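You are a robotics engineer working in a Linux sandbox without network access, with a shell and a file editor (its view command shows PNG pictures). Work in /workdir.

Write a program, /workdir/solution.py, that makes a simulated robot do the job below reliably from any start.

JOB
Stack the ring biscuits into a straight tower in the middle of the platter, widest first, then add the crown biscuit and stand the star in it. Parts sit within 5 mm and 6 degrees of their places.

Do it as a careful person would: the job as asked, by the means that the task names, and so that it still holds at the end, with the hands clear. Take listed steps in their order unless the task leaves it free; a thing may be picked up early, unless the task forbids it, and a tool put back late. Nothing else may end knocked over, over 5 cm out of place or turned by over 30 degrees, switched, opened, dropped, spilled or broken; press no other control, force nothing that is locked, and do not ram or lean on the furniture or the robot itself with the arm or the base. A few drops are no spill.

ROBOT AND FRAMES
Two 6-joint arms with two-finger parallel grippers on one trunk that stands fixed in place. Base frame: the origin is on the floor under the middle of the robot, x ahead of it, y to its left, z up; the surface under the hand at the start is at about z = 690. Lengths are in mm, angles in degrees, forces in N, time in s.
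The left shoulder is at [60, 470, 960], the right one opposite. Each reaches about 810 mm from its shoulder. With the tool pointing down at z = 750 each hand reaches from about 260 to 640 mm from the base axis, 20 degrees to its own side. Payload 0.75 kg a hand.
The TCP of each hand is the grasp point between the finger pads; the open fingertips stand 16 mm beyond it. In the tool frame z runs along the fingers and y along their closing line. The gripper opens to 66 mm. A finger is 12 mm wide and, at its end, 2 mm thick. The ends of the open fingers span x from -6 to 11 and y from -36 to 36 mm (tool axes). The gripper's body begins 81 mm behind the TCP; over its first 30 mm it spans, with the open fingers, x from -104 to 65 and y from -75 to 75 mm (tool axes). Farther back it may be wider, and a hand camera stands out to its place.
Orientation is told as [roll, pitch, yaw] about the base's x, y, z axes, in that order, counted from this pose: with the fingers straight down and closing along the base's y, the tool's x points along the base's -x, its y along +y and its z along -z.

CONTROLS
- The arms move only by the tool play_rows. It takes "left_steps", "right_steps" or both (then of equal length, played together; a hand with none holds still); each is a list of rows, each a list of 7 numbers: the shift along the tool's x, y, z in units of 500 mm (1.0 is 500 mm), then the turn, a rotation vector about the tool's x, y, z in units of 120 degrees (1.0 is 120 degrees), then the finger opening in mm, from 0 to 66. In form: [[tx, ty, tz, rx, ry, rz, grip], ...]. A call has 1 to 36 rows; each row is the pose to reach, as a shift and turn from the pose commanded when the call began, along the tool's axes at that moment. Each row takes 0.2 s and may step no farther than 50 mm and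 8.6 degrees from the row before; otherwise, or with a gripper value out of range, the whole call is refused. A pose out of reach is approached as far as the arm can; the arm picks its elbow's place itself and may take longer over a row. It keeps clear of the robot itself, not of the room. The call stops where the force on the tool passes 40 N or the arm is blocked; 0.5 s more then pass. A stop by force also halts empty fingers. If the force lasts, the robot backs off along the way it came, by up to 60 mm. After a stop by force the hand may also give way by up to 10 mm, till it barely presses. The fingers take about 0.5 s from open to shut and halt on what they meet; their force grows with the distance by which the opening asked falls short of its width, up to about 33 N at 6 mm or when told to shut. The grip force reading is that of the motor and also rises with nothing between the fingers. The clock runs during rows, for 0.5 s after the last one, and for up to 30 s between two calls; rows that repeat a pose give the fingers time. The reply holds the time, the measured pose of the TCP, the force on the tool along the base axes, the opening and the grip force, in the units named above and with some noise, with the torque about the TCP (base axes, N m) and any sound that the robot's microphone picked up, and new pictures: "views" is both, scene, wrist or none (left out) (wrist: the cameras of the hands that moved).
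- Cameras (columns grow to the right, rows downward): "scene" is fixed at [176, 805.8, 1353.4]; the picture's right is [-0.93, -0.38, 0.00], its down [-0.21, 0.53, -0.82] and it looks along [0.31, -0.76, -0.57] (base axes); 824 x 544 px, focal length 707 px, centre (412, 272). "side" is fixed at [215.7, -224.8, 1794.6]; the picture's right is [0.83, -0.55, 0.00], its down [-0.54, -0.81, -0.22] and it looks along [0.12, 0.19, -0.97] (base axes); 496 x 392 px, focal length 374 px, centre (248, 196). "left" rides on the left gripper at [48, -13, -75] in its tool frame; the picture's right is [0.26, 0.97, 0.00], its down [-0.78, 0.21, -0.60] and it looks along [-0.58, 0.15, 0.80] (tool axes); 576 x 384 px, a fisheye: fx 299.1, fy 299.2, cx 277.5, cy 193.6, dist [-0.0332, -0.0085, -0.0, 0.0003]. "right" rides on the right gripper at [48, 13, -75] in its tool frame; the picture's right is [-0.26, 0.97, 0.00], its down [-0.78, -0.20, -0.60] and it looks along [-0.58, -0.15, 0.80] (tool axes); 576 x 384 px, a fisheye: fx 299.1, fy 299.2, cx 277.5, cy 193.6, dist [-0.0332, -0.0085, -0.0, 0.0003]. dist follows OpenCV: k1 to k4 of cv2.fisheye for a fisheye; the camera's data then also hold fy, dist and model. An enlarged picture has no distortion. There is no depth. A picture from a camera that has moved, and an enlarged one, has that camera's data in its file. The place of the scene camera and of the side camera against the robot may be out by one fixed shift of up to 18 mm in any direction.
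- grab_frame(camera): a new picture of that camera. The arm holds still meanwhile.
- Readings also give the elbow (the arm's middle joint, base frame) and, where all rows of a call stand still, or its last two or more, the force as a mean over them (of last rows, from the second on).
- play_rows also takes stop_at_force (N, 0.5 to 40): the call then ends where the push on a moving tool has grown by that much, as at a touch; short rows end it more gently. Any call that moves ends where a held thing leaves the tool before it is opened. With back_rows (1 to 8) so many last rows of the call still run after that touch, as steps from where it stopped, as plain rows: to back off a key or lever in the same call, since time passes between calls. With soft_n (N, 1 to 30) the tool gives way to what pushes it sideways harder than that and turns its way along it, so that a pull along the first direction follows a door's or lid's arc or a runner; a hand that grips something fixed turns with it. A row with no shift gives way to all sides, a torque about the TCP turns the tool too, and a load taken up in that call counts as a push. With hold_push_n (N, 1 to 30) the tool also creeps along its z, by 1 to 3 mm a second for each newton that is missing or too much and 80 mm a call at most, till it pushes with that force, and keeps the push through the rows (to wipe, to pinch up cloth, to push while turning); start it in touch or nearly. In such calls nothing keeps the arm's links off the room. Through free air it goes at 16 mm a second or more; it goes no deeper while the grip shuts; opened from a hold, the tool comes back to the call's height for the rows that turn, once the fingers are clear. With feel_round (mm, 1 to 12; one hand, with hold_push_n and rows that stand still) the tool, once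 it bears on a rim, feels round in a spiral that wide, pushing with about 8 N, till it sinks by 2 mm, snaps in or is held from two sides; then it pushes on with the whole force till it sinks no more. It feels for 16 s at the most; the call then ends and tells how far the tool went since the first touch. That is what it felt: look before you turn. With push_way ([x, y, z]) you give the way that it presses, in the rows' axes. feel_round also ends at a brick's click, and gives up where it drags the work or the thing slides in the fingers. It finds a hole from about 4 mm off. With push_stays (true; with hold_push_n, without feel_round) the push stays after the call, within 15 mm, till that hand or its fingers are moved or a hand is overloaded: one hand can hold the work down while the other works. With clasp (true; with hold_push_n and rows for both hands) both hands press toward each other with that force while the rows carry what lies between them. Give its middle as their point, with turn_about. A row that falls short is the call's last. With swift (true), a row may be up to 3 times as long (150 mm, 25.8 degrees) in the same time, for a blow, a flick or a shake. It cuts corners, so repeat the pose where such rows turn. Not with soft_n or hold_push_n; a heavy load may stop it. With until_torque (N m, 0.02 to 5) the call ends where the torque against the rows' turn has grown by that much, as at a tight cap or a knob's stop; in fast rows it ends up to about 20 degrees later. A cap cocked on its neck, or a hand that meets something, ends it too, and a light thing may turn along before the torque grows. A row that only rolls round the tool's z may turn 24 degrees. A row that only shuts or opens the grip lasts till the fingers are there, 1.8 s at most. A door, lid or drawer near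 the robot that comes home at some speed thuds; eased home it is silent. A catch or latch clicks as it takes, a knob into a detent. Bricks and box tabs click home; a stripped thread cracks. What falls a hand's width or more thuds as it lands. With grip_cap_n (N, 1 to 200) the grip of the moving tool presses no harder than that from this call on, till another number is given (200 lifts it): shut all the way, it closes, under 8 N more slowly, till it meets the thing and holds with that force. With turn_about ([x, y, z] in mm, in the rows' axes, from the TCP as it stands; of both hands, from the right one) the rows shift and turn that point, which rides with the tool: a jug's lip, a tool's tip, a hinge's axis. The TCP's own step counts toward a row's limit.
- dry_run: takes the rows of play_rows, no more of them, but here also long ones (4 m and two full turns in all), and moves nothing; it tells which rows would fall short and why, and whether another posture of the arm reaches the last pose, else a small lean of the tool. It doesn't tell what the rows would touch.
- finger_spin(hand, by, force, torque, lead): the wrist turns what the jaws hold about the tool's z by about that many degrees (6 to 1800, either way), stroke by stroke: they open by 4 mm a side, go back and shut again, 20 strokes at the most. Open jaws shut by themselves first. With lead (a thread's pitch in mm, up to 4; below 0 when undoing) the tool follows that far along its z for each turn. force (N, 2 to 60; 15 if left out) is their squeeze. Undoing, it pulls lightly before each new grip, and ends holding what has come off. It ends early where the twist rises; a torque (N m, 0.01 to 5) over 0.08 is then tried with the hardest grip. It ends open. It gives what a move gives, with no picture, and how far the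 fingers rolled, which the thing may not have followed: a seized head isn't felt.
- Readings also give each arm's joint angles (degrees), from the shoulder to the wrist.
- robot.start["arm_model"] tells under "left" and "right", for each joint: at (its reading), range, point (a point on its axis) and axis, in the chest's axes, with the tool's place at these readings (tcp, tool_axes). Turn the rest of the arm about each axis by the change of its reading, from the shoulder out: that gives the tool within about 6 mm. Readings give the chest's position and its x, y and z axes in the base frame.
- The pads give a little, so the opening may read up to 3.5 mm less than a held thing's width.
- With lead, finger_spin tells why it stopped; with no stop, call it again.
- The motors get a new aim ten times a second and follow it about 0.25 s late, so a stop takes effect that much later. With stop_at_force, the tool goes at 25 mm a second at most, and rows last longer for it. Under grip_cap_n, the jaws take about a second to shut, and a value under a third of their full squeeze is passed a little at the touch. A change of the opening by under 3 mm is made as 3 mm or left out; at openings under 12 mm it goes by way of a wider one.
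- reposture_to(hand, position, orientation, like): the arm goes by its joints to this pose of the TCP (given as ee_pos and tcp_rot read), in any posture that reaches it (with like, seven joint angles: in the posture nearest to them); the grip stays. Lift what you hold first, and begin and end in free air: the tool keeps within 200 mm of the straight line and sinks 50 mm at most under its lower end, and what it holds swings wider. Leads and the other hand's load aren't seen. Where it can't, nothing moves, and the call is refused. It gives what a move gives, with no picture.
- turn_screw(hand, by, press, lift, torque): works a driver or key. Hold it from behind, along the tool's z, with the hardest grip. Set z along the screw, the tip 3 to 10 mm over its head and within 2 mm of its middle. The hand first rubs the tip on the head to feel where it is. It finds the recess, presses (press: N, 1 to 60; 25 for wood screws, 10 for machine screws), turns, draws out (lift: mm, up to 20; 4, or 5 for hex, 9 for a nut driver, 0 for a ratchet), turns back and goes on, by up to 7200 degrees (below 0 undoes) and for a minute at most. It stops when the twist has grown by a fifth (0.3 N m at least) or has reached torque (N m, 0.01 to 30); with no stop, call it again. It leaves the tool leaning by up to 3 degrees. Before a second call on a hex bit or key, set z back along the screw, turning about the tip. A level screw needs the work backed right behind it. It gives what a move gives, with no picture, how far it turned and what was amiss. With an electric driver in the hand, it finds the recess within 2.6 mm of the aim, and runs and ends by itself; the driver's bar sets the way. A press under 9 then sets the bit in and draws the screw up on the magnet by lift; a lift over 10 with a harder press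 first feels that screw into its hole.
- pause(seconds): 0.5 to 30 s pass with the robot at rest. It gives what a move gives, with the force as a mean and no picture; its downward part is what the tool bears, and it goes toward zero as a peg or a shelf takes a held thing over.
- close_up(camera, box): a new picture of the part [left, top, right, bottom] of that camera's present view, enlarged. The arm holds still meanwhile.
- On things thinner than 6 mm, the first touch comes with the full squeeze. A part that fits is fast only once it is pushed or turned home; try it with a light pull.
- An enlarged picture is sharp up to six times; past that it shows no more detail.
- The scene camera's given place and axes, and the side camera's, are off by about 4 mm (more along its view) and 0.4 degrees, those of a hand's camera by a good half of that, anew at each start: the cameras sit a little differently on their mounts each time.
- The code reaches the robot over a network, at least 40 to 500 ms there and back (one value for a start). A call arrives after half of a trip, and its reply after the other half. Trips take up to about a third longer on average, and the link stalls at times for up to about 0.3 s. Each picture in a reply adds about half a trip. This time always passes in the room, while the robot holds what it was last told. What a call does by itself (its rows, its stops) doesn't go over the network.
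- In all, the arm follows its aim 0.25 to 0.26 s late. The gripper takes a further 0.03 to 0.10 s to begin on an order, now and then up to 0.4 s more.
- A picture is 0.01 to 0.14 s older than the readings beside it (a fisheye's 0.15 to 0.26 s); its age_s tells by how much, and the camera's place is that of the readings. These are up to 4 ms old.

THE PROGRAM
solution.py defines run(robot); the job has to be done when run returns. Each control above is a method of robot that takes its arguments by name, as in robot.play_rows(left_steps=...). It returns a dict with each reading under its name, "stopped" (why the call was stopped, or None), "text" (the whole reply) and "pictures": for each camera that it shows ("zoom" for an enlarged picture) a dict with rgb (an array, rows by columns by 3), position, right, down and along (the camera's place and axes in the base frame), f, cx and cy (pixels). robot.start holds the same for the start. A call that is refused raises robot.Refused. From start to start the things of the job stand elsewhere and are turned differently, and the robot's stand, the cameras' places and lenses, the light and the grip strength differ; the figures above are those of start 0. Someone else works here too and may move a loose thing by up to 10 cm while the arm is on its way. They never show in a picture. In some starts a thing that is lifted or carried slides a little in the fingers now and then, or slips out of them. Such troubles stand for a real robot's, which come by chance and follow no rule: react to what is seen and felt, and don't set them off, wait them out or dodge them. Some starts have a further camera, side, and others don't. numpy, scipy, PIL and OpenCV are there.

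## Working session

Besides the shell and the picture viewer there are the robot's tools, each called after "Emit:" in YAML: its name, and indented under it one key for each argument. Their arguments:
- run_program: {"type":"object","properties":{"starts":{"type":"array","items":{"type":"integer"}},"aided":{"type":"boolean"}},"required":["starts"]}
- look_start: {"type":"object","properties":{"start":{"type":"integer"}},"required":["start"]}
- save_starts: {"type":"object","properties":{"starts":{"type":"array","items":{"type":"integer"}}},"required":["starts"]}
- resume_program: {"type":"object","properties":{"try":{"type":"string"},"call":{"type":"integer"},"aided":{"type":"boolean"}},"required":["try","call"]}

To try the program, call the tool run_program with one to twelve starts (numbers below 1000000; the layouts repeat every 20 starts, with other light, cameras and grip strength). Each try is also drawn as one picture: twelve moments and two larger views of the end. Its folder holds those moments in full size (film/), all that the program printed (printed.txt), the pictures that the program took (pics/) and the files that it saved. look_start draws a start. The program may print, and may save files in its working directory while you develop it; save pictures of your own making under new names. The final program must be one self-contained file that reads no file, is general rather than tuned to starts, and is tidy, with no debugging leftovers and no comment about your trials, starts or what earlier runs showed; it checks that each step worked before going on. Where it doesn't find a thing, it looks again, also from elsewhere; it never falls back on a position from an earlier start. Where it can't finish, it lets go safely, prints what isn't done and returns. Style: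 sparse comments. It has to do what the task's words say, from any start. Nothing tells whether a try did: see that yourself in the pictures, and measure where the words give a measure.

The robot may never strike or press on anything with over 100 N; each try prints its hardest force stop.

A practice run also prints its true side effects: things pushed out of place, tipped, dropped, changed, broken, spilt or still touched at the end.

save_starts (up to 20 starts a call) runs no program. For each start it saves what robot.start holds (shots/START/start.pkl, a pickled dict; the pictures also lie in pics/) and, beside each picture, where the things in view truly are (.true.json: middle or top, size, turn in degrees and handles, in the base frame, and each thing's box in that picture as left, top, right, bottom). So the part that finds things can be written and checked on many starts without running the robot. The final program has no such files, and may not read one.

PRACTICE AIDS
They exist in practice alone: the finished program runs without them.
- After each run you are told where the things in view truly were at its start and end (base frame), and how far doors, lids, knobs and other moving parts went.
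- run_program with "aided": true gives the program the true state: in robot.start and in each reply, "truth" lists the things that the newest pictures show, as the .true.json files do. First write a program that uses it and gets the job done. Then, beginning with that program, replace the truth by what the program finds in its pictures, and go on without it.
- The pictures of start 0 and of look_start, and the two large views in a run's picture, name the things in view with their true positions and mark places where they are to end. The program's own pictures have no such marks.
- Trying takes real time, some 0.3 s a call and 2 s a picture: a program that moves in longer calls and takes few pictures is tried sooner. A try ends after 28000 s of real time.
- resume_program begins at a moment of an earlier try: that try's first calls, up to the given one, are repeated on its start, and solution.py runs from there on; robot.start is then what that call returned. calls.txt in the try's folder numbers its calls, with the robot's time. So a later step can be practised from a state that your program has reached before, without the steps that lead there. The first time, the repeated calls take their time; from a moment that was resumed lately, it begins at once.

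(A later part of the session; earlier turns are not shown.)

```bash
cd /workdir; cat > solution.py <<'EOF'
import numpy as np, cv2
def run(robot):
    def z(name, cam, box):
        r = robot.close_up(camera=cam, box=box)
        p = r['pictures']['zoom']
        print(name, {k:(v if k!='rgb' else v.shape) for k,v in p.items()})
        cv2.imwrite(name+'.png', p['rgb'][:,:,::-1])
        return r
    r=z('leaf', 'scene', [490,30,810,350])
    print(r['text'])
    z('leaf2', 'scene', [495,160,695,345])
    z('star', 'scene', [490,425,600,505])
    z('crown', 'scene', [330,280,440,380])
    z('ring', 'scene', [400,330,530,420])
    z('wr', 'right', [200,100,400,250])
    z('wr2', 'right', [0,0,576,384])
EOF
```

```text
(no output)
```

Emit:
run_program:
  starts: [7]

```text
start 7: the program ran to its end; ended at 2 s after 7 calls; force stops 0; side effects: none; picture: runs/002_start7/film.png
truly, at the start (base frame, mm): ring biscuit middle [509.0, 180.0, 708.0], turned -90.0 degrees; ring biscuit middle [364.0, -210.0, 708.0], turned -50.0 degrees; ring biscuit middle [524.0, -200.0, 708.0], turned -10.0 degrees; ring biscuit middle [374.0, 325.0, 708.0], turned 30.0 degrees; ring biscuit middle [519.0, -345.0, 708.0], turned 70.0 degrees; ring biscuit middle [546.0, 336.0, 708.0], turned -152.0 degrees; ring biscuit middle [359.0, 185.0, 708.0], turned 150.0 degrees; ring biscuit middle [304.0, -45.0, 708.0], turned -170.0 degrees; ring biscuit middle [309.0, 70.0, 708.0], turned -130.0 degrees; ring biscuit middle [299.0, -320.0, 708.0], turned -90.0 degrees; ring biscuit middle [274.0, 260.0, 708.0], turned -50.0 degrees; crown biscuit middle [274.0, -135.0, 711.0], turned -90.0 degrees; sugar star middle [379.0, -380.0, 737.0], turned -90.0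 degrees; long blue board middle [409.0, -10.0, 712.0], turned -90.0 degrees; cake platter middle [459.0, -10.0, 708.0], turned -90.0 degrees
truly, at the end (base frame, mm): ring biscuit middle [509.0, 180.0, 708.0], turned -90.0 degrees; ring biscuit middle [364.0, -210.0, 708.0], turned -50.0 degrees; ring biscuit middle [524.0, -200.0, 708.0], turned -10.0 degrees; ring biscuit middle [374.0, 325.0, 708.0], turned 30.0 degrees; ring biscuit middle [519.0, -345.0, 708.0], turned 70.0 degrees; ring biscuit middle [546.0, 336.0, 708.0], turned -152.0 degrees; ring biscuit middle [359.0, 185.0, 708.0], turned 150.0 degrees; ring biscuit middle [304.0, -45.0, 708.0], turned -170.0 degrees; ring biscuit middle [309.0, 70.0, 708.0], turned -130.0 degrees; ring biscuit middle [299.0, -320.0, 708.0], turned -90.0 degrees; ring biscuit middle [274.0, 260.0, 708.0], turned -50.0 degrees; crown biscuit middle [274.0, -135.0, 711.0], turned -90.0 degrees; sugar star middle [379.0, -380.0, 737.0], turned -90.0 degrees; long blue board middle [409.0, -10.0, 712.0], turned -90.0 degrees; cake platter middle [459.0, -10.0, 708.0], turned -90.0 degrees
leaf {'position': array([  85. , -798.4, 1349.8]), 'right': array([ 0.9425, -0.3342,  0.    ]), 'down': array([-0.1947, -0.549 , -0.8129]), 'along': array([ 0.2717,  0.7661, -0.5825]), 'f': 1228.3, 'cx': 123.6, 'cy': 411.4, 'age_s': 0.114, 'rgb': (544, 824, 3)}
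1.70 times; it has an f, cx and cy of its own
leaf2 {'position': array([  85. , -798.4, 1349.8]), 'right': array([ 0.9425, -0.3342,  0.    ]), 'down': array([-0.1947, -0.549 , -0.8129]), 'along': array([ 0.2717,  0.7661, -0.5825]), 'f': 2124.7, 'cx': -126.1, 'cy': 329.3, 'age_s': 0.097, 'rgb': (544, 824, 3)}
star {'position': array([  85. , -798.4, 1349.8]), 'right': array([ 0.9425, -0.3342,  0.    ]), 'down': array([-0.1947, -0.549 , -0.8129]), 'along': array([ 0.2717,  0.7661, -0.5825]), 'f': 4913.3, 'cx': -492.4, 'cy': -1040.4, 'age_s': 0.126, 'rgb': (544, 824, 3)}
crown {'position': array([  85. , -798.4, 1349.8]), 'right': array([ 0.9425, -0.3342,  0.    ]), 'down': array([-0.1947, -0.549 , -0.8129]), 'along': array([ 0.2717,  0.7661, -0.5825]), 'f': 3930.6, 'cx': 558.9, 'cy': -43.5, 'age_s': 0.113, 'rgb': (544, 824, 3)}
ring {'position': array([  85. , -798.4, 1349.8]), 'right': array([ 0.9425, -0.3342,  0.    ]), 'down': array([-0.1947, -0.549 , -0.8129]), 'along': array([ 0.2717,  0.7661, -0.5825]), 'f': 4367.4, 'cx': 91.6, 'cy': -350.6, 'age_s': 0.106, 'rgb': (544, 824, 3)}
wr {'position': array([ 286.9, -100.2, 1096.6]), 'right': array([ 0.252 ,  0.9676, -0.0162]), 'down': array([ 0.7813, -0.1936,  0.5933]), 'along': array([ 0.5709, -0.1622, -0.8049]), 'f': 787.4, 'cx': 217.3, 'cy': 344.5, 'age_s': 0.177, 'rgb': (576, 576, 3)}
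wr2 {'position': array([ 286.9, -100.2, 1096.6]), 'right': array([ 0.252 ,  0.9676, -0.0163]), 'down': array([ 0.7813, -0.1936,  0.5933]), 'along': array([ 0.5709, -0.1622, -0.8049]), 'f': 134.3, 'cx': 287.8, 'cy': 287.8, 'age_s': 0.174, 'rgb': (576, 576, 3)}
```

```bash
cd /workdir; ls -R runs/002_start7 | head -50; cat runs/002_start7/calls.txt; python3 -c "
import cv2,numpy as np,glob
d='runs/002_start7/'
f=lambda n: cv2.imread(glob.glob(d+'**/'+n+'.png',recursive=True)[0])
cv2.imwrite('dev/a.png',np.vstack([np.hstack([f('leaf2'),f('star')]),np.hstack([f('crown'),f('ring')])]))
"
```

```text
runs/002_start7:
calls.txt
crown.png
film
film.png
leaf.png
leaf2.png
pics
printed.txt
ring.png
solution.py
star.png
wr.png
wr2.png

runs/002_start7/film:
00_0s.png
01_0s.png
02_0s.png
03_0s.png
04_0s.png
05_0s.png
06_2s.png
07_2s.png
08_2s.png
09_2s.png
10_2s.png
11_2s.png

runs/002_start7/pics:
000_left.json
000_left.png
000_right.json
000_right.png
000_scene.json
000_scene.png
000_side.json
000_side.png
001_zoom.json
001_zoom.png
002_zoom.json
002_zoom.png
003_zoom.json
003_zoom.png
004_zoom.json
004_zoom.png
005_zoom.json
005_zoom.png
006_zoom.json
006_zoom.png
1 0.1 s close_up
2 0.5 s close_up
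3 0.8 s close_up
4 1.1 s close_up
5 1.5 s close_up
6 1.9 s close_up
7 2.2 s close_up
```

View /workdir/dev/a.png

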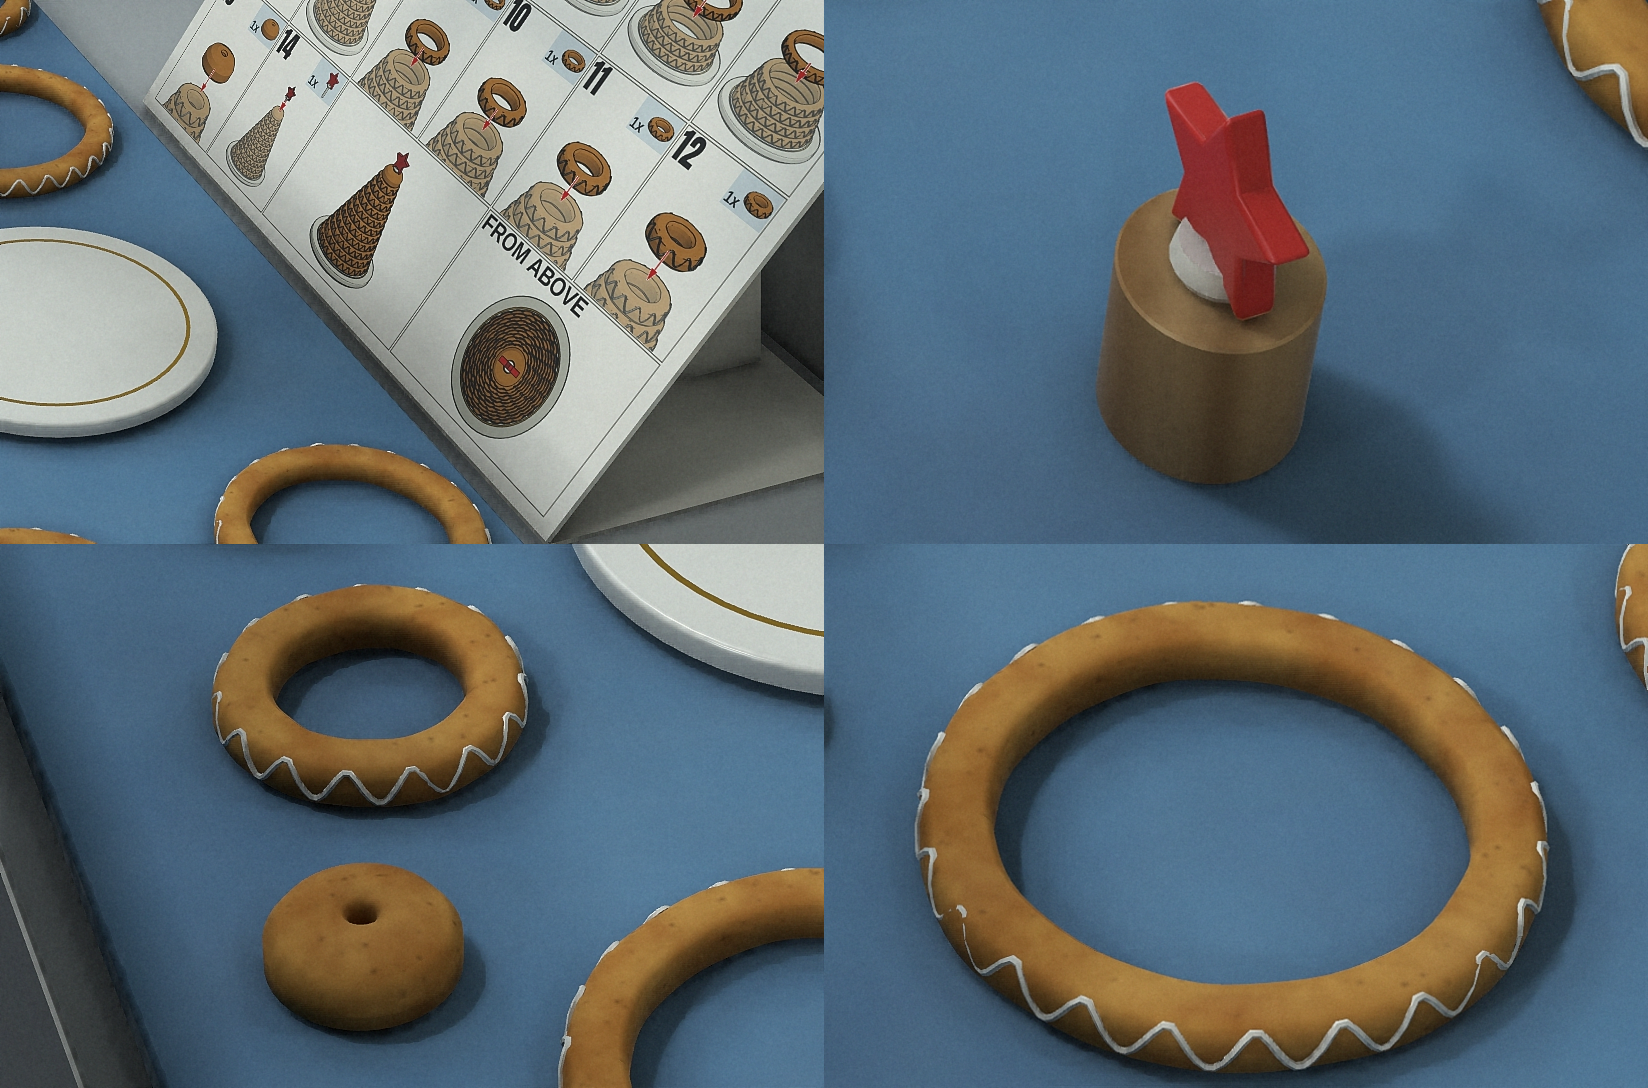

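```bash
cd /workdir
cat > dev/base.py <<'EOF'
import numpy as np, cv2, pickle
from scipy.spatial.transform import Rotation as Rot
R0=np.diag([-1.,1,-1])
def rv(v): return Rot.from_rotvec(v).as_matrix()
def lg(R): return Rot.from_matrix(R).as_rotvec()
def pose(R,p):
    T=np.eye(4);T[:3,:3]=R;T[:3,3]=p;return T
def rpy(a): return Rot.from_euler('xyz',a,degrees=True).as_matrix()@R0
def read(r,h): return pose(rpy(r[h+'_tcp_rot']),r[h+'_ee_pos'])
def lean(az,t,roll=0):
    return rv([0,0,np.radians(az)])@rv([0,-np.radians(t),0])@R0@rv([0,0,np.radians(roll)])
class Rig:
    def __init__(s,robot):
        s.r=robot;s.last=robot.start;s.log=[]
        s.cmd={h:read(s.last,h) for h in('left','right')}
        s.g={h:66 for h in s.cmd}
    def rep(s,h,T):
        e=Rot.from_matrix(T[:3,:3]@R0).as_euler('xyz',degrees=True)
        s.last=s.r.reposture_to(hand=h,position=list(map(float,T[:3,3])),orientation=list(map(float,e)))
        s.cmd[h]=T.copy();s.rec(h,'rep');return s.last
    def rec(s,h,tag):
        s.log.append(dict(h=h,tag=tag,cmd=s.cmd[h].copy(),r={k:v for k,v in s.last.items() if k!='arm_model'}))
    def go(s,h,Ts,g=None,step=25,hold=1,tag='',**kw):
        if not isinstance(Ts,list):Ts=[Ts]
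        if g is not None:s.g[h]=g
        A=s.cmd[h];P=[]
        for T in Ts:
            w=lg(A[:3,:3].T@T[:3,:3]);d=T[:3,3]-A[:3,3]
            n=int(max(1,np.ceil(np.linalg.norm(d)/step),np.ceil(np.degrees(np.linalg.norm(w))/6)))
            P+=[pose(A[:3,:3]@rv(w*i/n),A[:3,3]+d*i/n) for i in range(1,n+1)];A=T
        P+=[A]*hold
        while P:
            Q,P=P[:36],P[36:];I=np.linalg.inv(s.cmd[h])
            rows=[[*map(float,(I@T)[:3,3]/500),*map(float,np.degrees(lg((I@T)[:3,:3]))/120),float(s.g[h])] for T in Q]
            k=dict(kw)
            if P:k.pop('views',None)
            s.last=s.r.play_rows(**{h+'_steps':rows},**k);s.cmd[h]=Q[-1].copy()
            if s.last['stopped']:print('STOP',s.last['stopped']);break
        s.rec(h,tag);return s.last
    def snap(s,h,tag=''):
        r=s.r.grab_frame(camera=h);s.last={**s.last,**r};s.rec(h,tag);return r
    def err(s,h):
        T=read(s.last,h);C=s.cmd[h]
        return np.round(T[:3,3]-C[:3,3],1),np.round(np.degrees(lg(T[:3,:3]@C[:3,:3].T)),2)
    def save(s): pickle.dump(dict(log=s.log,start=s.r.start),open('log.pkl','wb'))
EOF
cat dev/base.py - > solution.py <<'EOF'
def run(robot):
    R=Rig(robot);h='right'
    T0=R.cmd[h].copy()
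    R.go(h,T0);print(R.last['text']);print(R.last.keys());print('hold',R.err(h))
    T=pose(lean(45,0),[400,-200,820])
    R.go(h,T);print('go',R.err(h))
    R.go(h,T,hold=5);print('stay',R.err(h))
    R.rep(h,T);print('rep',R.err(h));print(R.last['text'])
    for ax in range(3):
        for d in [1,2,3,4,6,8,12,8,6,4,2,0,-2,-4,-8,-12,0]:
            U=T.copy();U[ax,3]+=d
            R.go(h,U,hold=0,tag='step');print(ax,d,np.round(read(R.last,h)[:3,3]-T[:3,3],1),R.err(h)[1],R.last[h+'_joint angles'],R.last[h+'_wrist_force'])
    R.save()
EOF
```

```text
(no output)
```

Emit:
run_program:
  starts: [7]

```text
start 7: the program ran to its end; ended at 54 s after 55 calls; force stops 0; side effects: none; picture: runs/003_start7/film.png
truly, at the start (base frame, mm): ring biscuit middle [509.0, 180.0, 708.0], turned -90.0 degrees; ring biscuit middle [364.0, -210.0, 708.0], turned -50.0 degrees; ring biscuit middle [524.0, -200.0, 708.0], turned -10.0 degrees; ring biscuit middle [374.0, 325.0, 708.0], turned 30.0 degrees; ring biscuit middle [519.0, -345.0, 708.0], turned 70.0 degrees; ring biscuit middle [546.0, 336.0, 708.0], turned -152.0 degrees; ring biscuit middle [359.0, 185.0, 708.0], turned 150.0 degrees; ring biscuit middle [304.0, -45.0, 708.0], turned -170.0 degrees; ring biscuit middle [309.0, 70.0, 708.0], turned -130.0 degrees; ring biscuit middle [299.0, -320.0, 708.0], turned -90.0 degrees; ring biscuit middle [274.0, 260.0, 708.0], turned -50.0 degrees; crown biscuit middle [274.0, -135.0, 711.0], turned -90.0 degrees; sugar star middle [379.0, -380.0, 737.0], turned -90.0 degrees; long blue board middle [409.0, -10.0, 712.0], turned -90.0 degrees; cake platter middle [459.0, -10.0, 708.0], turned -90.0 degrees
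truly, at the end (base frame, mm): ring biscuit middle [509.0, 180.0, 708.0], turned -90.0 degrees; ring biscuit middle [364.0, -210.0, 708.0], turned -50.0 degrees; ring biscuit middle [524.0, -200.0, 708.0], turned -10.0 degrees; ring biscuit middle [374.0, 325.0, 708.0], turned 30.0 degrees; ring biscuit middle [519.0, -345.0, 708.0], turned 70.0 degrees; ring biscuit middle [546.0, 336.0, 708.0], turned -152.0 degrees; ring biscuit middle [359.0, 185.0, 708.0], turned 150.0 degrees; ring biscuit middle [304.0, -45.0, 708.0], turned -170.0 degrees; ring biscuit middle [309.0, 70.0, 708.0], turned -130.0 degrees; ring biscuit middle [299.0, -320.0, 708.0], turned -90.0 degrees; ring biscuit middle [274.0, 260.0, 708.0], turned -50.0 degrees; crown biscuit middle [274.0, -135.0, 711.0], turned -90.0 degrees; sugar star middle [379.0, -380.0, 737.0], turned -90.0 degrees; long blue board middle [409.0, -10.0, 712.0], turned -90.0 degrees; cake platter middle [459.0, -10.0, 708.0], turned -90.0 degrees; tower leaflet middle [710.0, -10.0, 823.0], turned -90.0 degrees
 ] [39.2, 29.3, 0.0, 98.0, 0.0, 53.9, -5.8] [2.2, 2.1, -0.2]
1 2 [ -4.4   1.7 -10.1] [-0.85  0.99 -0.  ] [39.0, 29.3, 0.0, 98.2, 0.0, 53.8, -6.0] [2.6, 3.4, -0.8]
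1 0 [ -4.8  -1.  -11.6] [-0.99  1.27 -0.  ] [38.8, 29.3, 0.0, 98.6, 0.0, 53.7, -6.2] [3.0, 3.7, -2.0]
1 -2 [ -5.5  -3.4 -13.1] [-1.13  1.41 -0.  ] [38.6, 29.3, 0.0, 99.0, 0.0, 53.5, -6.5] [3.4, 4.0, -2.8]
1 -4 [ -6.   -5.7 -13.9] [-1.2   1.48 -0.  ] [38.4, 29.2, 0.0, 99.4, 0.0, 53.3, -6.7] [3.9, 4.4, -2.7]
1 -8 [ -5.9  -9.3 -13.4] [-1.2   1.48 -0.  ] [38.0, 28.8, 0.0, 100.0, 0.0, 53.2, -7.0] [4.2, 3.8, -2.1]
1 -12 [ -5.1 -13.8 -13.7] [-1.2   1.49 -0.1 ] [37.4, 28.5, 0.0, 100.6, 0.0, 52.8, -7.5] [3.9, 3.7, -2.7]
1 0 [-4.5 -6.  -8.6] [-0.92  1.06  0.1 ] [38.2, 28.5, 0.0, 99.4, 0.0, 53.6, -6.9] [-3.3, -2.2, -0.2]
2 1 [-4.4 -5.3 -8. ] [-0.99  1.13 -0.  ] [38.3, 28.5, 0.0, 99.2, 0.0, 53.8, -6.8] [-2.9, -2.0, 0.1]
2 2 [-4.5 -5.3 -7.8] [-0.99  1.13 -0.  ] [38.3, 28.5, 0.0, 99.2, 0.0, 53.9, -6.8] [-1.4, -2.0, -0.8]
2 3 [-4.8 -5.5 -7.7] [-0.99  1.27 -0.  ] [38.3, 28.5, 0.0, 99.2, 0.0, 54.0, -6.8] [-2.1, -2.1, -0.4]
2 4 [-4.5 -5.1 -7. ] [-1.06  1.34 -0.  ] [38.3, 28.5, 0.0, 99.0, 0.0, 54.3, -6.8] [-2.0, -2.2, -0.5]
2 6 [-5.  -5.4 -6.8] [-1.2   1.48 -0.  ] [38.3, 28.5, 0.0, 99.0, 0.0, 54.5, -6.8] [-0.1, -1.0, -2.0]
2 8 [-5.6 -6.  -6.6] [-1.34  1.63 -0.  ] [38.3, 28.5, 0.0, 99.0, -0.1, 54.7, -6.8] [1.7, 0.8, -2.4]
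2 12 [-6.4 -6.9 -4.7] [-1.63  1.91 -0.  ] [38.3, 28.2, 0.0, 98.9, -0.1, 55.4, -6.7] [0.1, 0.4, -3.6]
2 8 [-5.1 -5.9 -4. ] [-1.27  1.56 -0.  ] [38.3, 28.2, 0.0, 98.9, -0.1, 55.0, -6.7] [-1.1, -1.0, -1.2]
2 6 [-4.6 -4.9 -3.9] [-1.06  1.34 -0.  ] [38.3, 28.2, 0.0, 98.8, -0.1, 54.8, -6.7] [-1.9, -0.4, 0.1]
2 4 [-3.2 -4.2 -3.8] [-0.85  0.99 -0.  ] [38.3, 28.2, 0.0, 98.8, -0.1, 54.4, -6.7] [-0.7, -1.8, -0.2]
2 2 [-2.1 -3.5 -3.9] [-0.57  0.71 -0.  ] [38.3, 28.2, 0.0, 98.8, -0.1, 54.0, -6.7] [0.2, 0.8, 0.6]
2 0 [-1.7 -3.2 -3.9] [-0.49  0.64 -0.  ] [38.3, 28.2, 0.0, 98.8, -0.1, 53.9, -6.7] [-0.2, -0.3, 1.9]
2 -2 [-1.8 -2.9 -5.1] [-0.42  0.57  0.1 ] [38.3, 28.3, 0.0, 98.8, -0.1, 53.6, -6.7] [-0.9, -1.3, 2.5]
2 -4 [-1.1 -2.2 -6.5] [-0.42  0.42  0.1 ] [38.3, 28.5, 0.0, 98.9, 0.0, 53.3, -6.7] [0.6, 0.5, 1.9]
2 -8 [ -0.7  -1.8 -11.3] [-0.42  0.42  0.1 ] [38.3, 29.1, 0.0, 98.9, 0.0, 52.6, -6.7] [0.4, 0.1, 1.8]
2 -12 [ -0.6  -1.7 -14.6] [-0.35  0.35  0.1 ] [38.3, 29.5, 0.0, 99.0, 0.0, 52.1, -6.7] [0.6, 0.7, 2.2]
2 0 [ -4.8  -5.1 -14.8] [-1.27  1.55  0.1 ] [38.3, 29.5, 0.0, 99.1, -0.1, 53.5, -6.7] [3.0, 2.4, -3.7]
```

```bash
cd /workdir; cut -c1-150 runs/003_start7/printed.txt | head -85
```

```text
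time: 1.1
left_ee_pos: [332.4, 119.6, 1034.7]
left_tcp_rot: [1.2, 0.9, -0.2]
left_wrist_force: [-1.4, 2.0, -1.3]
left_mean force: [-1.54, 2.16, -1.08]
left_ft_torque: [-0.09, -0.02, -0.02]
left_opening: 65.9
left_gripper_force: 0.0
left_joint angles: [52.1, 17.9, 0.0, 70.7, 0.0, 92.9, 51.9]
left_elbow: [152.1, 351.9, 1227.0]
right_ee_pos: [334.0, -113.4, 1020.2]
right_tcp_rot: [-0.8, 0.5, 0.2]
right_wrist_force: [1.1, 1.9, 1.5]
right_mean force: [2.04, 2.51, 1.16]
right_ft_torque: [-0.04, 0.06, 0.01]
right_opening: 65.9
right_gripper_force: 0.0
right_joint angles: [52.5, 18.8, 0.0, 72.1, -0.1, 90.1, 52.3]
right_elbow: [153.0, -349.0, 1224.9]
right joints allow a turn about the tool's z of: [120.0, -220.0]
chest position: [-0.0, -0.1, 960.0]
chest axes: [[1.0, 0.0, 0.0], [0.0, 1.0, 0.0], [0.0, 0.0, 1.0]]
dict_keys(['stopped', 'text', 'time', 'left_ee_pos', 'left_tcp_rot', 'left_wrist_force', 'left_mean force', 'left_ft_torque', 'left_opening', 'left_gr
hold (array([0.3, 0.3, 0. ]), array([ 0.1, -0.1, -0. ]))
go (array([2.2, 4.9, 6.4]), array([ 0.64, -0.35,  0.  ]))
stay (array([2. , 4.7, 6.1]), array([ 0.64, -0.35,  0.  ]))
rep (array([-2.1,  0.3, -2.9]), array([-0.07,  0.35,  0.1 ]))
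time: 6.8
left_ee_pos: [332.5, 119.5, 1034.9]
left_tcp_rot: [1.2, 0.9, -0.2]
left_wrist_force: [-1.6, 2.8, -0.6]
left_ft_torque: [-0.07, -0.04, -0.03]
left_opening: 65.9
left_gripper_force: 0.0
left_joint angles: [52.1, 18.0, 0.0, 70.6, 0.0, 92.9, 51.9]
left_elbow: [152.1, 351.9, 1227.0]
right_ee_pos: [397.9, -199.7, 817.1]
right_tcp_rot: [0.2, 0.3, 45.1]
right_wrist_force: [0.0, 1.1, 1.8]
right_ft_torque: [-0.03, 0.06, -0.01]
right_opening: 65.9
right_gripper_force: 0.1
right_joint angles: [38.6, 28.1, 0.0, 98.7, 0.2, 53.6, -6.6]
right_elbow: [211.0, -349.1, 1196.9]
chest position: [-0.0, -0.1, 960.0]
chest axes: [[1.0, 0.0, 0.0], [0.0, 1.0, 0.0], [0.0, 0.0, 1.0]]
0 1 [-2.7 -0.3 -4. ] [-0.14  0.42  0.1 ] [38.6, 28.2, 0.0, 98.8, 0.1, 53.5, -6.6] [-0.3, 0.7, 2.1]
0 2 [-2.8 -0.4 -5.1] [-0.28  0.57  0.1 ] [38.6, 28.3, 0.0, 98.8, 0.1, 53.5, -6.6] [-2.5, -2.0, 1.5]
0 3 [-2.5 -1.6 -5.3] [-0.35  0.64 -0.  ] [38.4, 28.4, 0.0, 98.8, 0.1, 53.6, -6.6] [-2.9, -1.4, 1.4]
0 4 [-3.  -2.4 -6.4] [-0.71  0.85 -0.  ] [38.4, 28.5, 0.0, 98.8, 0.0, 53.8, -6.6] [-5.3, -4.3, 1.0]
0 6 [-1.1 -2.5 -6.2] [-0.71  0.85 -0.  ] [38.3, 28.7, 0.0, 98.4, 0.0, 54.0, -6.8] [-3.9, -3.3, 0.5]
0 8 [ 1.  -2.4 -6.5] [-0.71  0.85 -0.  ] [38.1, 29.0, 0.0, 97.9, 0.0, 54.2, -6.9] [-3.9, -2.6, 0.9]
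0 12 [ 5.3 -2.  -6.1] [-0.71  0.85 -0.1 ] [37.8, 29.5, 0.0, 96.9, 0.0, 54.7, -7.2] [-4.0, -2.2, 1.0]
0 8 [ 5.7 -1.7 -6.5] [-0.57  0.71 -0.1 ] [37.8, 29.5, 0.0, 97.0, 0.0, 54.4, -7.2] [2.4, 0.2, 1.7]
0 6 [ 4.1 -3.3 -8.2] [-0.64  0.92 -0.  ] [37.8, 29.5, 0.0, 97.4, 0.0, 54.3, -7.2] [2.5, 2.0, -0.4]
0 4 [ 2.8 -4.1 -9.6] [-0.78  1.06 -0.  ] [37.8, 29.5, 0.0, 97.8, 0.0, 54.1, -7.2] [3.6, 1.9, -0.4]
0 2 [  0.4  -3.1 -10.5] [-0.85  1.13 -0.  ] [38.1, 29.5, 0.0, 98.0, 0.0, 54.0, -7.0] [4.2, 1.7, -0.2]
0 0 [ -2.4  -4.4 -12.7] [-1.13  1.41 -0.  ] [38.2, 29.5, 0.0, 98.6, 0.0, 53.8, -6.8] [4.3, 3.4, -1.4]
0 -2 [ -4.1  -4.4 -13.2] [-1.2   1.48 -0.  ] [38.3, 29.4, 0.0, 98.9, 0.0, 53.6, -6.7] [4.4, 3.0, -1.6]
0 -4 [ -5.9  -5.2 -12.7] [-1.2   1.48 -0.  ] [38.4, 29.1, 0.0, 99.3, 0.0, 53.5, -6.6] [5.1, 3.3, -2.4]
0 -8 [-11.3  -4.  -13.2] [-1.2   1.48 -0.  ] [38.9, 28.7, 0.0, 100.2, 0.0, 53.1, -6.1] [4.0, 3.0, -2.1]
0 -12 [-14.4  -4.7 -11.7] [-1.13  1.41 -0.  ] [39.2, 28.0, 0.0, 101.0, 0.0, 52.8, -5.8] [5.0, 3.0, -2.6]
0 0 [-6.9 -2.8 -6.1] [-0.71  0.85 -0.1 ] [38.7, 28.0, 0.0, 99.6, 0.0, 53.5, -6.2] [-4.0, -3.6, 0.9]
1 1 [-5.5 -1.8 -7. ] [-0.71  0.85 -0.1 ] [38.7, 28.4, 0.0, 99.2, 0.0, 53.6, -6.2] [-4.1, -3.1, 1.2]
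1 2 [-4.9 -1.4 -6.5] [-0.71  0.85 -0.1 ] [38.7, 28.4, 0.0, 99.0, 0.0, 53.7, -6.2] [-4.7, -3.0, 1.3]
1 3 [-4.8 -1.3 -6.3] [-0.71  0.85 -0.1 ] [38.7, 28.4, 0.0, 99.0, 0.0, 53.8, -6.2] [-4.3, -2.9, 1.1]
1 4 [-4.  -0.6 -5.7] [-0.71  0.85 -0.1 ] [38.7, 28.5, 0.0, 98.7, 0.0, 54.0, -6.2] [-3.5, -3.5, 0.8]
1 6 [-3.6  0.6 -6.4] [-0.71  0.85 -0.  ] [38.8, 28.8, 0.0, 98.4, 0.0, 54.0, -6.2] [-3.0, -4.3, 0.0]
1 8 [-4.4  3.  -6.2] [-0.71  0.85 -0.  ] [39.1, 28.8, 0.0, 98.1, 0.0, 54.2, -5.9] [-4.3, -4.1, 1.2]
1 12 [-3.9  6.8 -6.8] [-0.71  0.85 -0.  ] [39.5, 29.3, 0.0, 97.5, 0.0, 54.3, -5.6] [-3.9, -3.2, 1.6]
1 8 [-3.8  6.8 -6.9] [-0.71  0.85 -0.  ] [39.5, 29.3, 0.0, 97.4, 0.0, 54.4, -5.6] [1.1, 1.9, 0.9]
1 6 [-3.8  6.  -7.7] [-0.57  0.71 -0.  ] [39.4, 29.3, 0.0, 97.6, 0.0, 54.0, -5.6] [1.6, 2.7, 1.3]
1 4 [-4.1  3.9 -9. ] [-0.78  0.92 -0.  ] [39.2, 29.3, 0.0, 98.0, 0.0, 53.9, -5.8] [2.2, 2.1, -0.2]
1 2 [ -4.4   1.7 -10.1] [-0.85  0.99 -0.  ] [39.0, 29.3, 0.0, 98.2, 0.0, 53.8, -6.0] [2.6, 3.4, -0.8]
1 0 [ -4.8  -1.  -11.6] [-0.99  1.27 -0.  ] [38.8, 29.3, 0.0, 98.6, 0.0, 53.7, -6.2] [3.0, 3.7, -2.0]
1 -2 [ -5.5  -3.4 -13.1] [-1.13  1.41 -0.  ] [38.6, 29.3, 0.0, 99.0, 0.0, 53.5, -6.5] [3.4, 4.0, -2.8]
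1 -4 [ -6.   -5.7 -13.9] [-1.2   1.48 -0.  ] [38.4, 29.2, 0.0, 99.4, 0.0, 53.3, -6.7] [3.9, 4.4, -2.7]
1 -8 [ -5.9  -9.3 -13.4] [-1.2   1.48 -0.  ] [38.0, 28.8, 0.0, 100.0, 0.0, 53.2, -7.0] [4.2, 3.8, -2.1]
1 -12 [ -5.1 -13.8 -13.7] [-1.2   1.49 -0.1 ] [37.4, 28.5, 0.0, 100.6, 0.0, 52.8, -7.5] [3.9, 3.7, -2.7]
1 0 [-4.5 -6.  -8.6] [-0.92  1.06  0.1 ] [38.2, 28.5, 0.0, 99.4, 0.0, 53.6, -6.9] [-3.3, -2.2, -0.2]
2 1 [-4.4 -5.3 -8. ] [-0.99  1.13 -0.  ] [38.3, 28.5, 0.0, 99.2, 0.0, 53.8, -6.8] [-2.9, -2.0, 0.1]
2 2 [-4.5 -5.3 -7.8] [-0.99  1.13 -0.  ] [38.3, 28.5, 0.0, 99.2, 0.0, 53.9, -6.8] [-1.4, -2.0, -0.8]
2 3 [-4.8 -5.5 -7.7] [-0.99  1.27 -0.  ] [38.3, 28.5, 0.0, 99.2, 0.0, 54.0, -6.8] [-2.1, -2.1, -0.4]
2 4 [-4.5 -5.1 -7. ] [-1.06  1.34 -0.  ] [38.3, 28.5, 0.0, 99.0, 0.0, 54.3, -6.8] [-2.0, -2.2, -0.5]
2 6 [-5.  -5.4 -6.8] [-1.2   1.48 -0.  ] [38.3, 28.5, 0.0, 99.0, 0.0, 54.5, -6.8] [-0.1, -1.0, -2.0]
```

View /workdir/runs/003_start7/film.png

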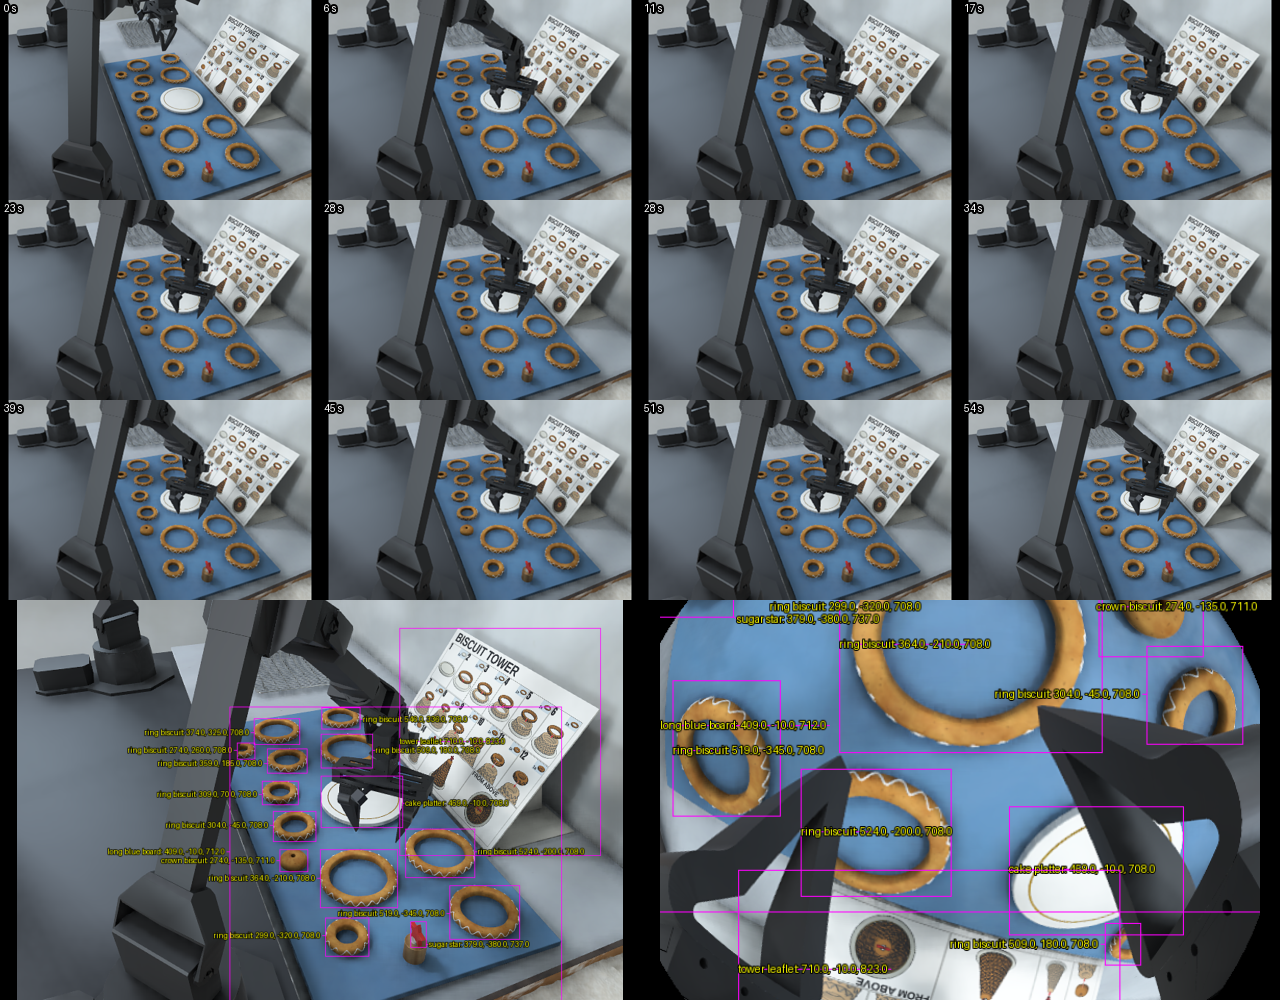

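```bash
cd /workdir; cat > dev/kin.py <<'EOF'
from base import *
class Kin:
    def __init__(s,start,h):
        m=start['arm_model'][h];k=[0,1,3,4,5,6]
        s.at=np.radians(m['at'])[k];s.lim=np.radians(m['range'])[k]
        c=np.array(start['chest position'])
        s.pt=np.array(m['point'])[k]+c;s.ax=np.array(m['axis'])[k];s.ax/=np.linalg.norm(s.ax,axis=1)[:,None]
        s.T0=pose(Rot.from_matrix(np.array(m['tool_axes']).T).as_matrix(),np.array(m['tcp'])+c)
    def chain(s,q):
        T=np.eye(4);P=[];A=[]
        for p,a,d in zip(s.pt,s.ax,q-s.at):
            P.append(T[:3,:3]@p+T[:3,3]);A.append(T[:3,:3]@a)
            R=rv(a*d);T=T@pose(R,p-R@p)
        return T@s.T0,np.array(P),np.array(A)
    def fk(s,q):return s.chain(q)[0]
    def ik(s,T,q):
        q=q.copy()
        for _ in range(50):
            F,P,A=s.chain(q)
            e=np.r_[T[:3,3]-F[:3,3],200*lg(T[:3,:3]@F[:3,:3].T)]
            if np.abs(e).max()<1e-4:break
            J=np.vstack([np.cross(A,F[:3,3]-P).T,200*A.T])
            d=np.linalg.solve(J.T@J+np.eye(6),J.T@e);q+=d*min(1,.3/np.abs(d).max())
        return q
def qof(r,h):return np.radians(r[h+'_joint angles'])[[0,1,3,4,5,6]]
EOF
cat > dev/a1.py <<'EOF'
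from kin import *
import sys
np.set_printoptions(precision=2,suppress=True,linewidth=200)
L=pickle.load(open(sys.argv[1]+'/log.pkl','rb'));h='right';K=Kin(L['start'],h)
for e in L['log']:
    q=qof(e['r'],h);qc=K.ik(e['cmd'],q);T=read(e['r'],h);qr=K.ik(T,q)
    print(e['tag'],np.degrees(qc),np.degrees(qr-qc),K.fk(q)[:3,3]-T[:3,3])
EOF
cd dev; python3 a1.py ../runs/003_start7 | cut -c1-130
```

```text
 [52.5  18.84 72.07 -0.03 90.19 52.26] [ 0.   -0.01  0.02 -0.02 -0.15  0.  ] [-0.01 -0.31  0.15]
 [38.46 27.82 98.52 -0.   53.7  -6.57] [ 0.2  -0.33 -0.91  0.34  0.57 -0.  ] [-0.15 -0.44 -0.46]
 [38.46 27.82 98.52 -0.   53.7  -6.57] [ 0.19 -0.34 -0.82  0.34  0.49 -0.01] [ 0.05 -0.24 -0.16]
rep [38.46 27.82 98.52 -0.   53.7  -6.57] [ 0.13  0.27  0.2   0.2  -0.15 -0.09] [-0.12  0.02  0.03]
step [38.38 27.94 98.3  -0.   53.8  -6.65] [ 0.2   0.21  0.58  0.19 -0.37 -0.01] [ 0.21  0.05 -0.04]
step [38.3  28.06 98.09 -0.   53.89 -6.74] [ 0.29  0.29  0.69  0.16 -0.36  0.1 ] [ 0.11 -0.01  0.31]
step [38.21 28.18 97.88 -0.   53.99 -6.82] [ 0.23  0.17  0.95  0.15 -0.41  0.14] [ 0.28 -0.36 -0.24]
step [38.13 28.3  97.66 -0.   54.08 -6.9 ] [ 0.34  0.25  1.08 -0.03 -0.23  0.36] [ 0.21 -0.37  0.12]
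step [37.97 28.54 97.23 -0.   54.27 -7.06] [ 0.33  0.2   1.12 -0.04 -0.21  0.35] [-0.08  0.04  0.07]
step [37.81 28.78 96.8  -0.   54.47 -7.22] [ 0.33  0.25  1.1  -0.04 -0.24  0.36] [ 0.21 -0.1   0.17]
step [37.5  29.26 95.92 -0.   54.86 -7.54] [ 0.34  0.27  0.96 -0.04 -0.12  0.47] [ 0.14 -0.09  0.14]
step [37.81 28.78 96.8  -0.   54.47 -7.22] [ 0.01  0.77  0.15 -0.01 -0.01  0.12] [ 0.05 -0.15  0.11]
step [37.97 28.54 97.23 -0.   54.27 -7.06] [-0.22  0.97  0.19  0.07 -0.04 -0.26] [-0.17  0.04  0.15]
step [38.13 28.3  97.66 -0.   54.08 -6.9 ] [-0.34  1.25  0.03  0.04  0.04 -0.37] [-0.42 -0.36 -0.11]
step [38.3  28.06 98.09 -0.   53.89 -6.74] [-0.2   1.45 -0.12  0.04  0.08 -0.22] [-0.19 -0.18 -0.03]
step [38.46 27.82 98.52 -0.   53.7  -6.57] [-0.25  1.71 -0.04 -0.02  0.14 -0.24] [-0.46 -0.34 -0.27]
step [38.62 27.59 98.94 -0.   53.51 -6.41] [-0.27  1.85 -0.18 -0.03  0.23 -0.26] [-0.05 -0.41 -0.25]
step [38.79 27.35 99.36 -0.   53.33 -6.24] [-0.38  1.75 -0.09 -0.02  0.25 -0.36] [ 0.08  0.02 -0.12]
step [ 39.13  26.89 100.2   -0.    52.96  -5.91] [-0.14  1.77  0.02 -0.    0.12 -0.13] [ 0.34 -0.54 -0.27]
step [ 39.47  26.42 101.02  -0.    52.6   -5.57] [-0.29  1.59  0.    0.02  0.22 -0.3 ] [0.1  0.29 0.18]
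step [38.46 27.82 98.52 -0.   53.7  -6.57] [ 0.29  0.2   1.11 -0.02 -0.2   0.4 ] [ 0.35 -0.1   0.27]
step [38.56 27.92 98.35 -0.   53.78 -6.47] [ 0.17  0.46  0.84 -0.02 -0.2   0.29] [-0.03 -0.29 -0.18]
step [38.67 28.01 98.18 -0.   53.85 -6.37] [ 0.06  0.42  0.8  -0.02 -0.12  0.18] [ 0.14 -0.07  0.14]
step [38.77 28.11 98.01 -0.   53.93 -6.26] [-0.04  0.32  0.93 -0.02 -0.15  0.08] [-0.23 -0.39 -0.05]
step [38.87 28.2  97.84 -0.   54.   -6.16] [-0.13  0.32  0.79 -0.02 -0.   -0.02] [-0.22 -0.43 -0.16]
step [39.07 28.39 97.49 -0.   54.16 -5.96] [-0.25  0.37  0.87 -0.02 -0.13 -0.23] [-0.13 -0.28 -0.49]
step [39.28 28.58 97.15 -0.   54.31 -5.76] [-0.14  0.28  0.97 -0.02 -0.14 -0.13] [ 0.25 -0.1   0.56]
step [39.68 28.97 96.44 -0.   54.62 -5.35] [-0.2   0.38  0.92 -0.01 -0.2  -0.19] [-0.35 -0.07 -0.15]
step [39.28 28.58 97.15 -0.   54.31 -5.76] [ 0.2   0.79  0.2  -0.01  0.11  0.2 ] [-0.2   0.13  0.37]
step [39.07 28.39 97.49 -0.   54.16 -5.96] [ 0.31  0.89  0.21  0.01 -0.2   0.3 ] [0.33 0.39 0.32]
step [38.87 28.2  97.84 -0.   54.   -6.16] [ 0.34  1.16  0.05 -0.03 -0.    0.36] [-0.19 -0.15 -0.03]
step [38.67 28.01 98.18 -0.   53.85 -6.37] [ 0.35  1.28  0.09 -0.04 -0.07  0.38] [0.29 0.26 0.25]
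step [38.46 27.82 98.52 -0.   53.7  -6.57] [0.28 1.51 0.06 0.03 0.05 0.27] [-0.17  0.33  0.12]
step [38.25 27.64 98.85 -0.   53.55 -6.78] [ 0.31  1.67  0.13 -0.    0.01  0.32] [-0.09  0.31 -0.01]
step [38.04 27.45 99.19 -0.   53.4  -6.99] [ 0.33  1.74  0.22 -0.03 -0.05  0.35] [-0.02  0.37 -0.08]
step [37.62 27.08 99.85 -0.   53.11 -7.41] [ 0.36  1.73  0.13 -0.04  0.05  0.39] [-0.35  0.01 -0.01]
step [ 37.2   26.72 100.5   -0.    52.83  -7.83] [ 0.25  1.82  0.05 -0.06  0.04  0.39] [ 0.08 -0.13  0.08]
step [38.46 27.82 98.52 -0.   53.7  -6.57] [-0.22  0.63  0.94 -0.08 -0.16 -0.27] [ 0.04 -0.   -0.14]
step [38.46 27.71 98.48 -0.   53.85 -6.57] [-0.15  0.8   0.73 -0.09 -0.02 -0.1 ] [-0.02  0.28  0.09]
step [38.46 27.6  98.44 -0.   54.   -6.57] [-0.15  0.87  0.78 -0.09 -0.15 -0.09] [-0.19  0.07 -0.1 ]
step [38.46 27.49 98.4  -0.   54.15 -6.57] [-0.18  0.98  0.81  0.01 -0.17 -0.19] [-0.17  0.05 -0.19]
step [38.46 27.38 98.36 -0.   54.3  -6.57] [-0.16  1.13  0.6   0.   -0.02 -0.16] [-0.24 -0.17 -0.05]
step [38.46 27.16 98.28 -0.   54.6  -6.57] [-0.14  1.35  0.64 -0.03 -0.08 -0.12] [-0.28 -0.3  -0.23]
step [38.46 26.95 98.2  -0.   54.9  -6.57] [-0.14  1.52  0.76 -0.06 -0.17 -0.11] [-0.06 -0.36 -0.41]
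step [38.46 26.52 98.02 -0.   55.5  -6.57] [-0.15  1.77  0.82 -0.11 -0.09 -0.08] [-0.05 -0.08  0.42]
step [38.46 26.95 98.2  -0.   54.9  -6.57] [-0.18  1.24  0.65 -0.04  0.12 -0.15] [-0.25 -0.22 -0.33]
step [38.46 27.16 98.28 -0.   54.6  -6.57] [-0.13  1.    0.56  0.    0.14 -0.13] [ 0.31 -0.38 -0.05]
step [38.46 27.38 98.36 -0.   54.3  -6.57] [-0.15  0.79  0.45 -0.06  0.07 -0.11] [ 0.01 -0.21 -0.19]
step [38.46 27.6  98.44 -0.   54.   -6.57] [-0.19  0.56  0.4  -0.01 -0.05 -0.18] [ 0.   -0.05 -0.12]
step [38.46 27.82 98.52 -0.   53.7  -6.57] [-0.2   0.36  0.28  0.01  0.16 -0.2 ] [-0.13 -0.13 -0.12]
step [38.46 28.05 98.59 -0.   53.4  -6.57] [-0.16  0.24  0.31  0.02  0.16 -0.27] [0.6  0.06 0.31]
step [38.46 28.27 98.66 -0.   53.11 -6.57] [-0.11  0.26  0.13 -0.09  0.21 -0.15] [-0.38 -0.5  -0.22]
step [38.46 28.72 98.8  -0.   52.52 -6.57] [-0.1   0.44 -0.01 -0.09  0.16 -0.14] [-0.09 -0.35  0.03]
step [38.46 29.18 98.92 -0.   51.94 -6.57] [-0.1   0.33  0.02 -0.07  0.14 -0.15] [-0.19 -0.45 -0.11]
step [38.46 27.82 98.52 -0.   53.7  -6.57] [-0.12  1.71  0.47 -0.05 -0.17 -0.19] [-0.17 -0.71 -0.2 ]
```

```bash
cd /workdir
(cat dev/base.py; tail -n +2 dev/kin.py; cat <<'EOF'
def run(robot):
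    R=Rig(robot);rng=np.random.default_rng(int(robot.start['left_ee_pos'][0]*10))
    K={h:Kin(robot.start,h) for h in('left','right')}
    park={h:pose(lean(-s*20,0),[340,s*400,1000]) for h,s in(('left',1),('right',-1))}
    px,py=[t['centre'][:2] for t in robot.start['truth'] if 'platter' in t['name']][0]
    for h in park:R.rep(h,park[h])
    for h,s in(('left',1),('right',-1)):
        n=0
        while n<22:
            p=np.array([px+rng.uniform(-110,70),py+s*rng.uniform(-40,330),rng.uniform(790,900)])
            az=np.degrees(np.arctan2(p[1]-s*470,p[0]-60))
            T=pose(lean(az+rng.uniform(-40,40),rng.uniform(0,35)),p)
            w=p-200*T[:3,2]
            if np.linalg.norm(w-[60,s*470,960])>592 or w[0]<290 or (p-100*T[:3,2]+65*T[:3,0])[0]<270:continue
            if s<0 and p[1]<py-200:T[2,3]=max(T[2,3],840)
            q=K[h].ik(T,qof(R.last,h))
            if np.degrees(q[4])<20:continue
            n+=1
            U=R.cmd[h].copy();U[2,3]=max(U[2,3],860);V=T.copy();V[2,3]=max(V[2,3],860)
            d=np.radians([3,2.5,-2.5,3,3,3])*np.array([rng.choice([-1,1]),1,1,*rng.choice([-1,1],3)])
            R.go(h,[U,V,K[h].fk(q+d)],hold=2,tag='via')
            R.go(h,T,step=8,hold=2,tag='A',views='wrist')
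            R.go(h,K[h].fk(q-d),hold=2,tag='via')
            R.go(h,T,step=8,hold=2,tag='B',views='wrist')
        U=R.cmd[h].copy();U[2,3]=950
        R.go(h,[U,park[h]],tag='via')
    T=pose(lean(0,0),[400,-150,900]);R.go('right',T,tag='via')
    for g in(66,40,16,0):
        R.go('right',T,g=g,hold=6,tag='f%d'%g,views='wrist')
        r=robot.close_up(camera='right',box=[180,60,400,280]);R.last={**R.last,**r};R.rec('right','z%d'%g)
    R.go('left',pose(lean(-90,30),[400,130,930]),hold=3,tag='other',views='both')
    R.save()
EOF
) > solution.py
```

```text
(no output)
```

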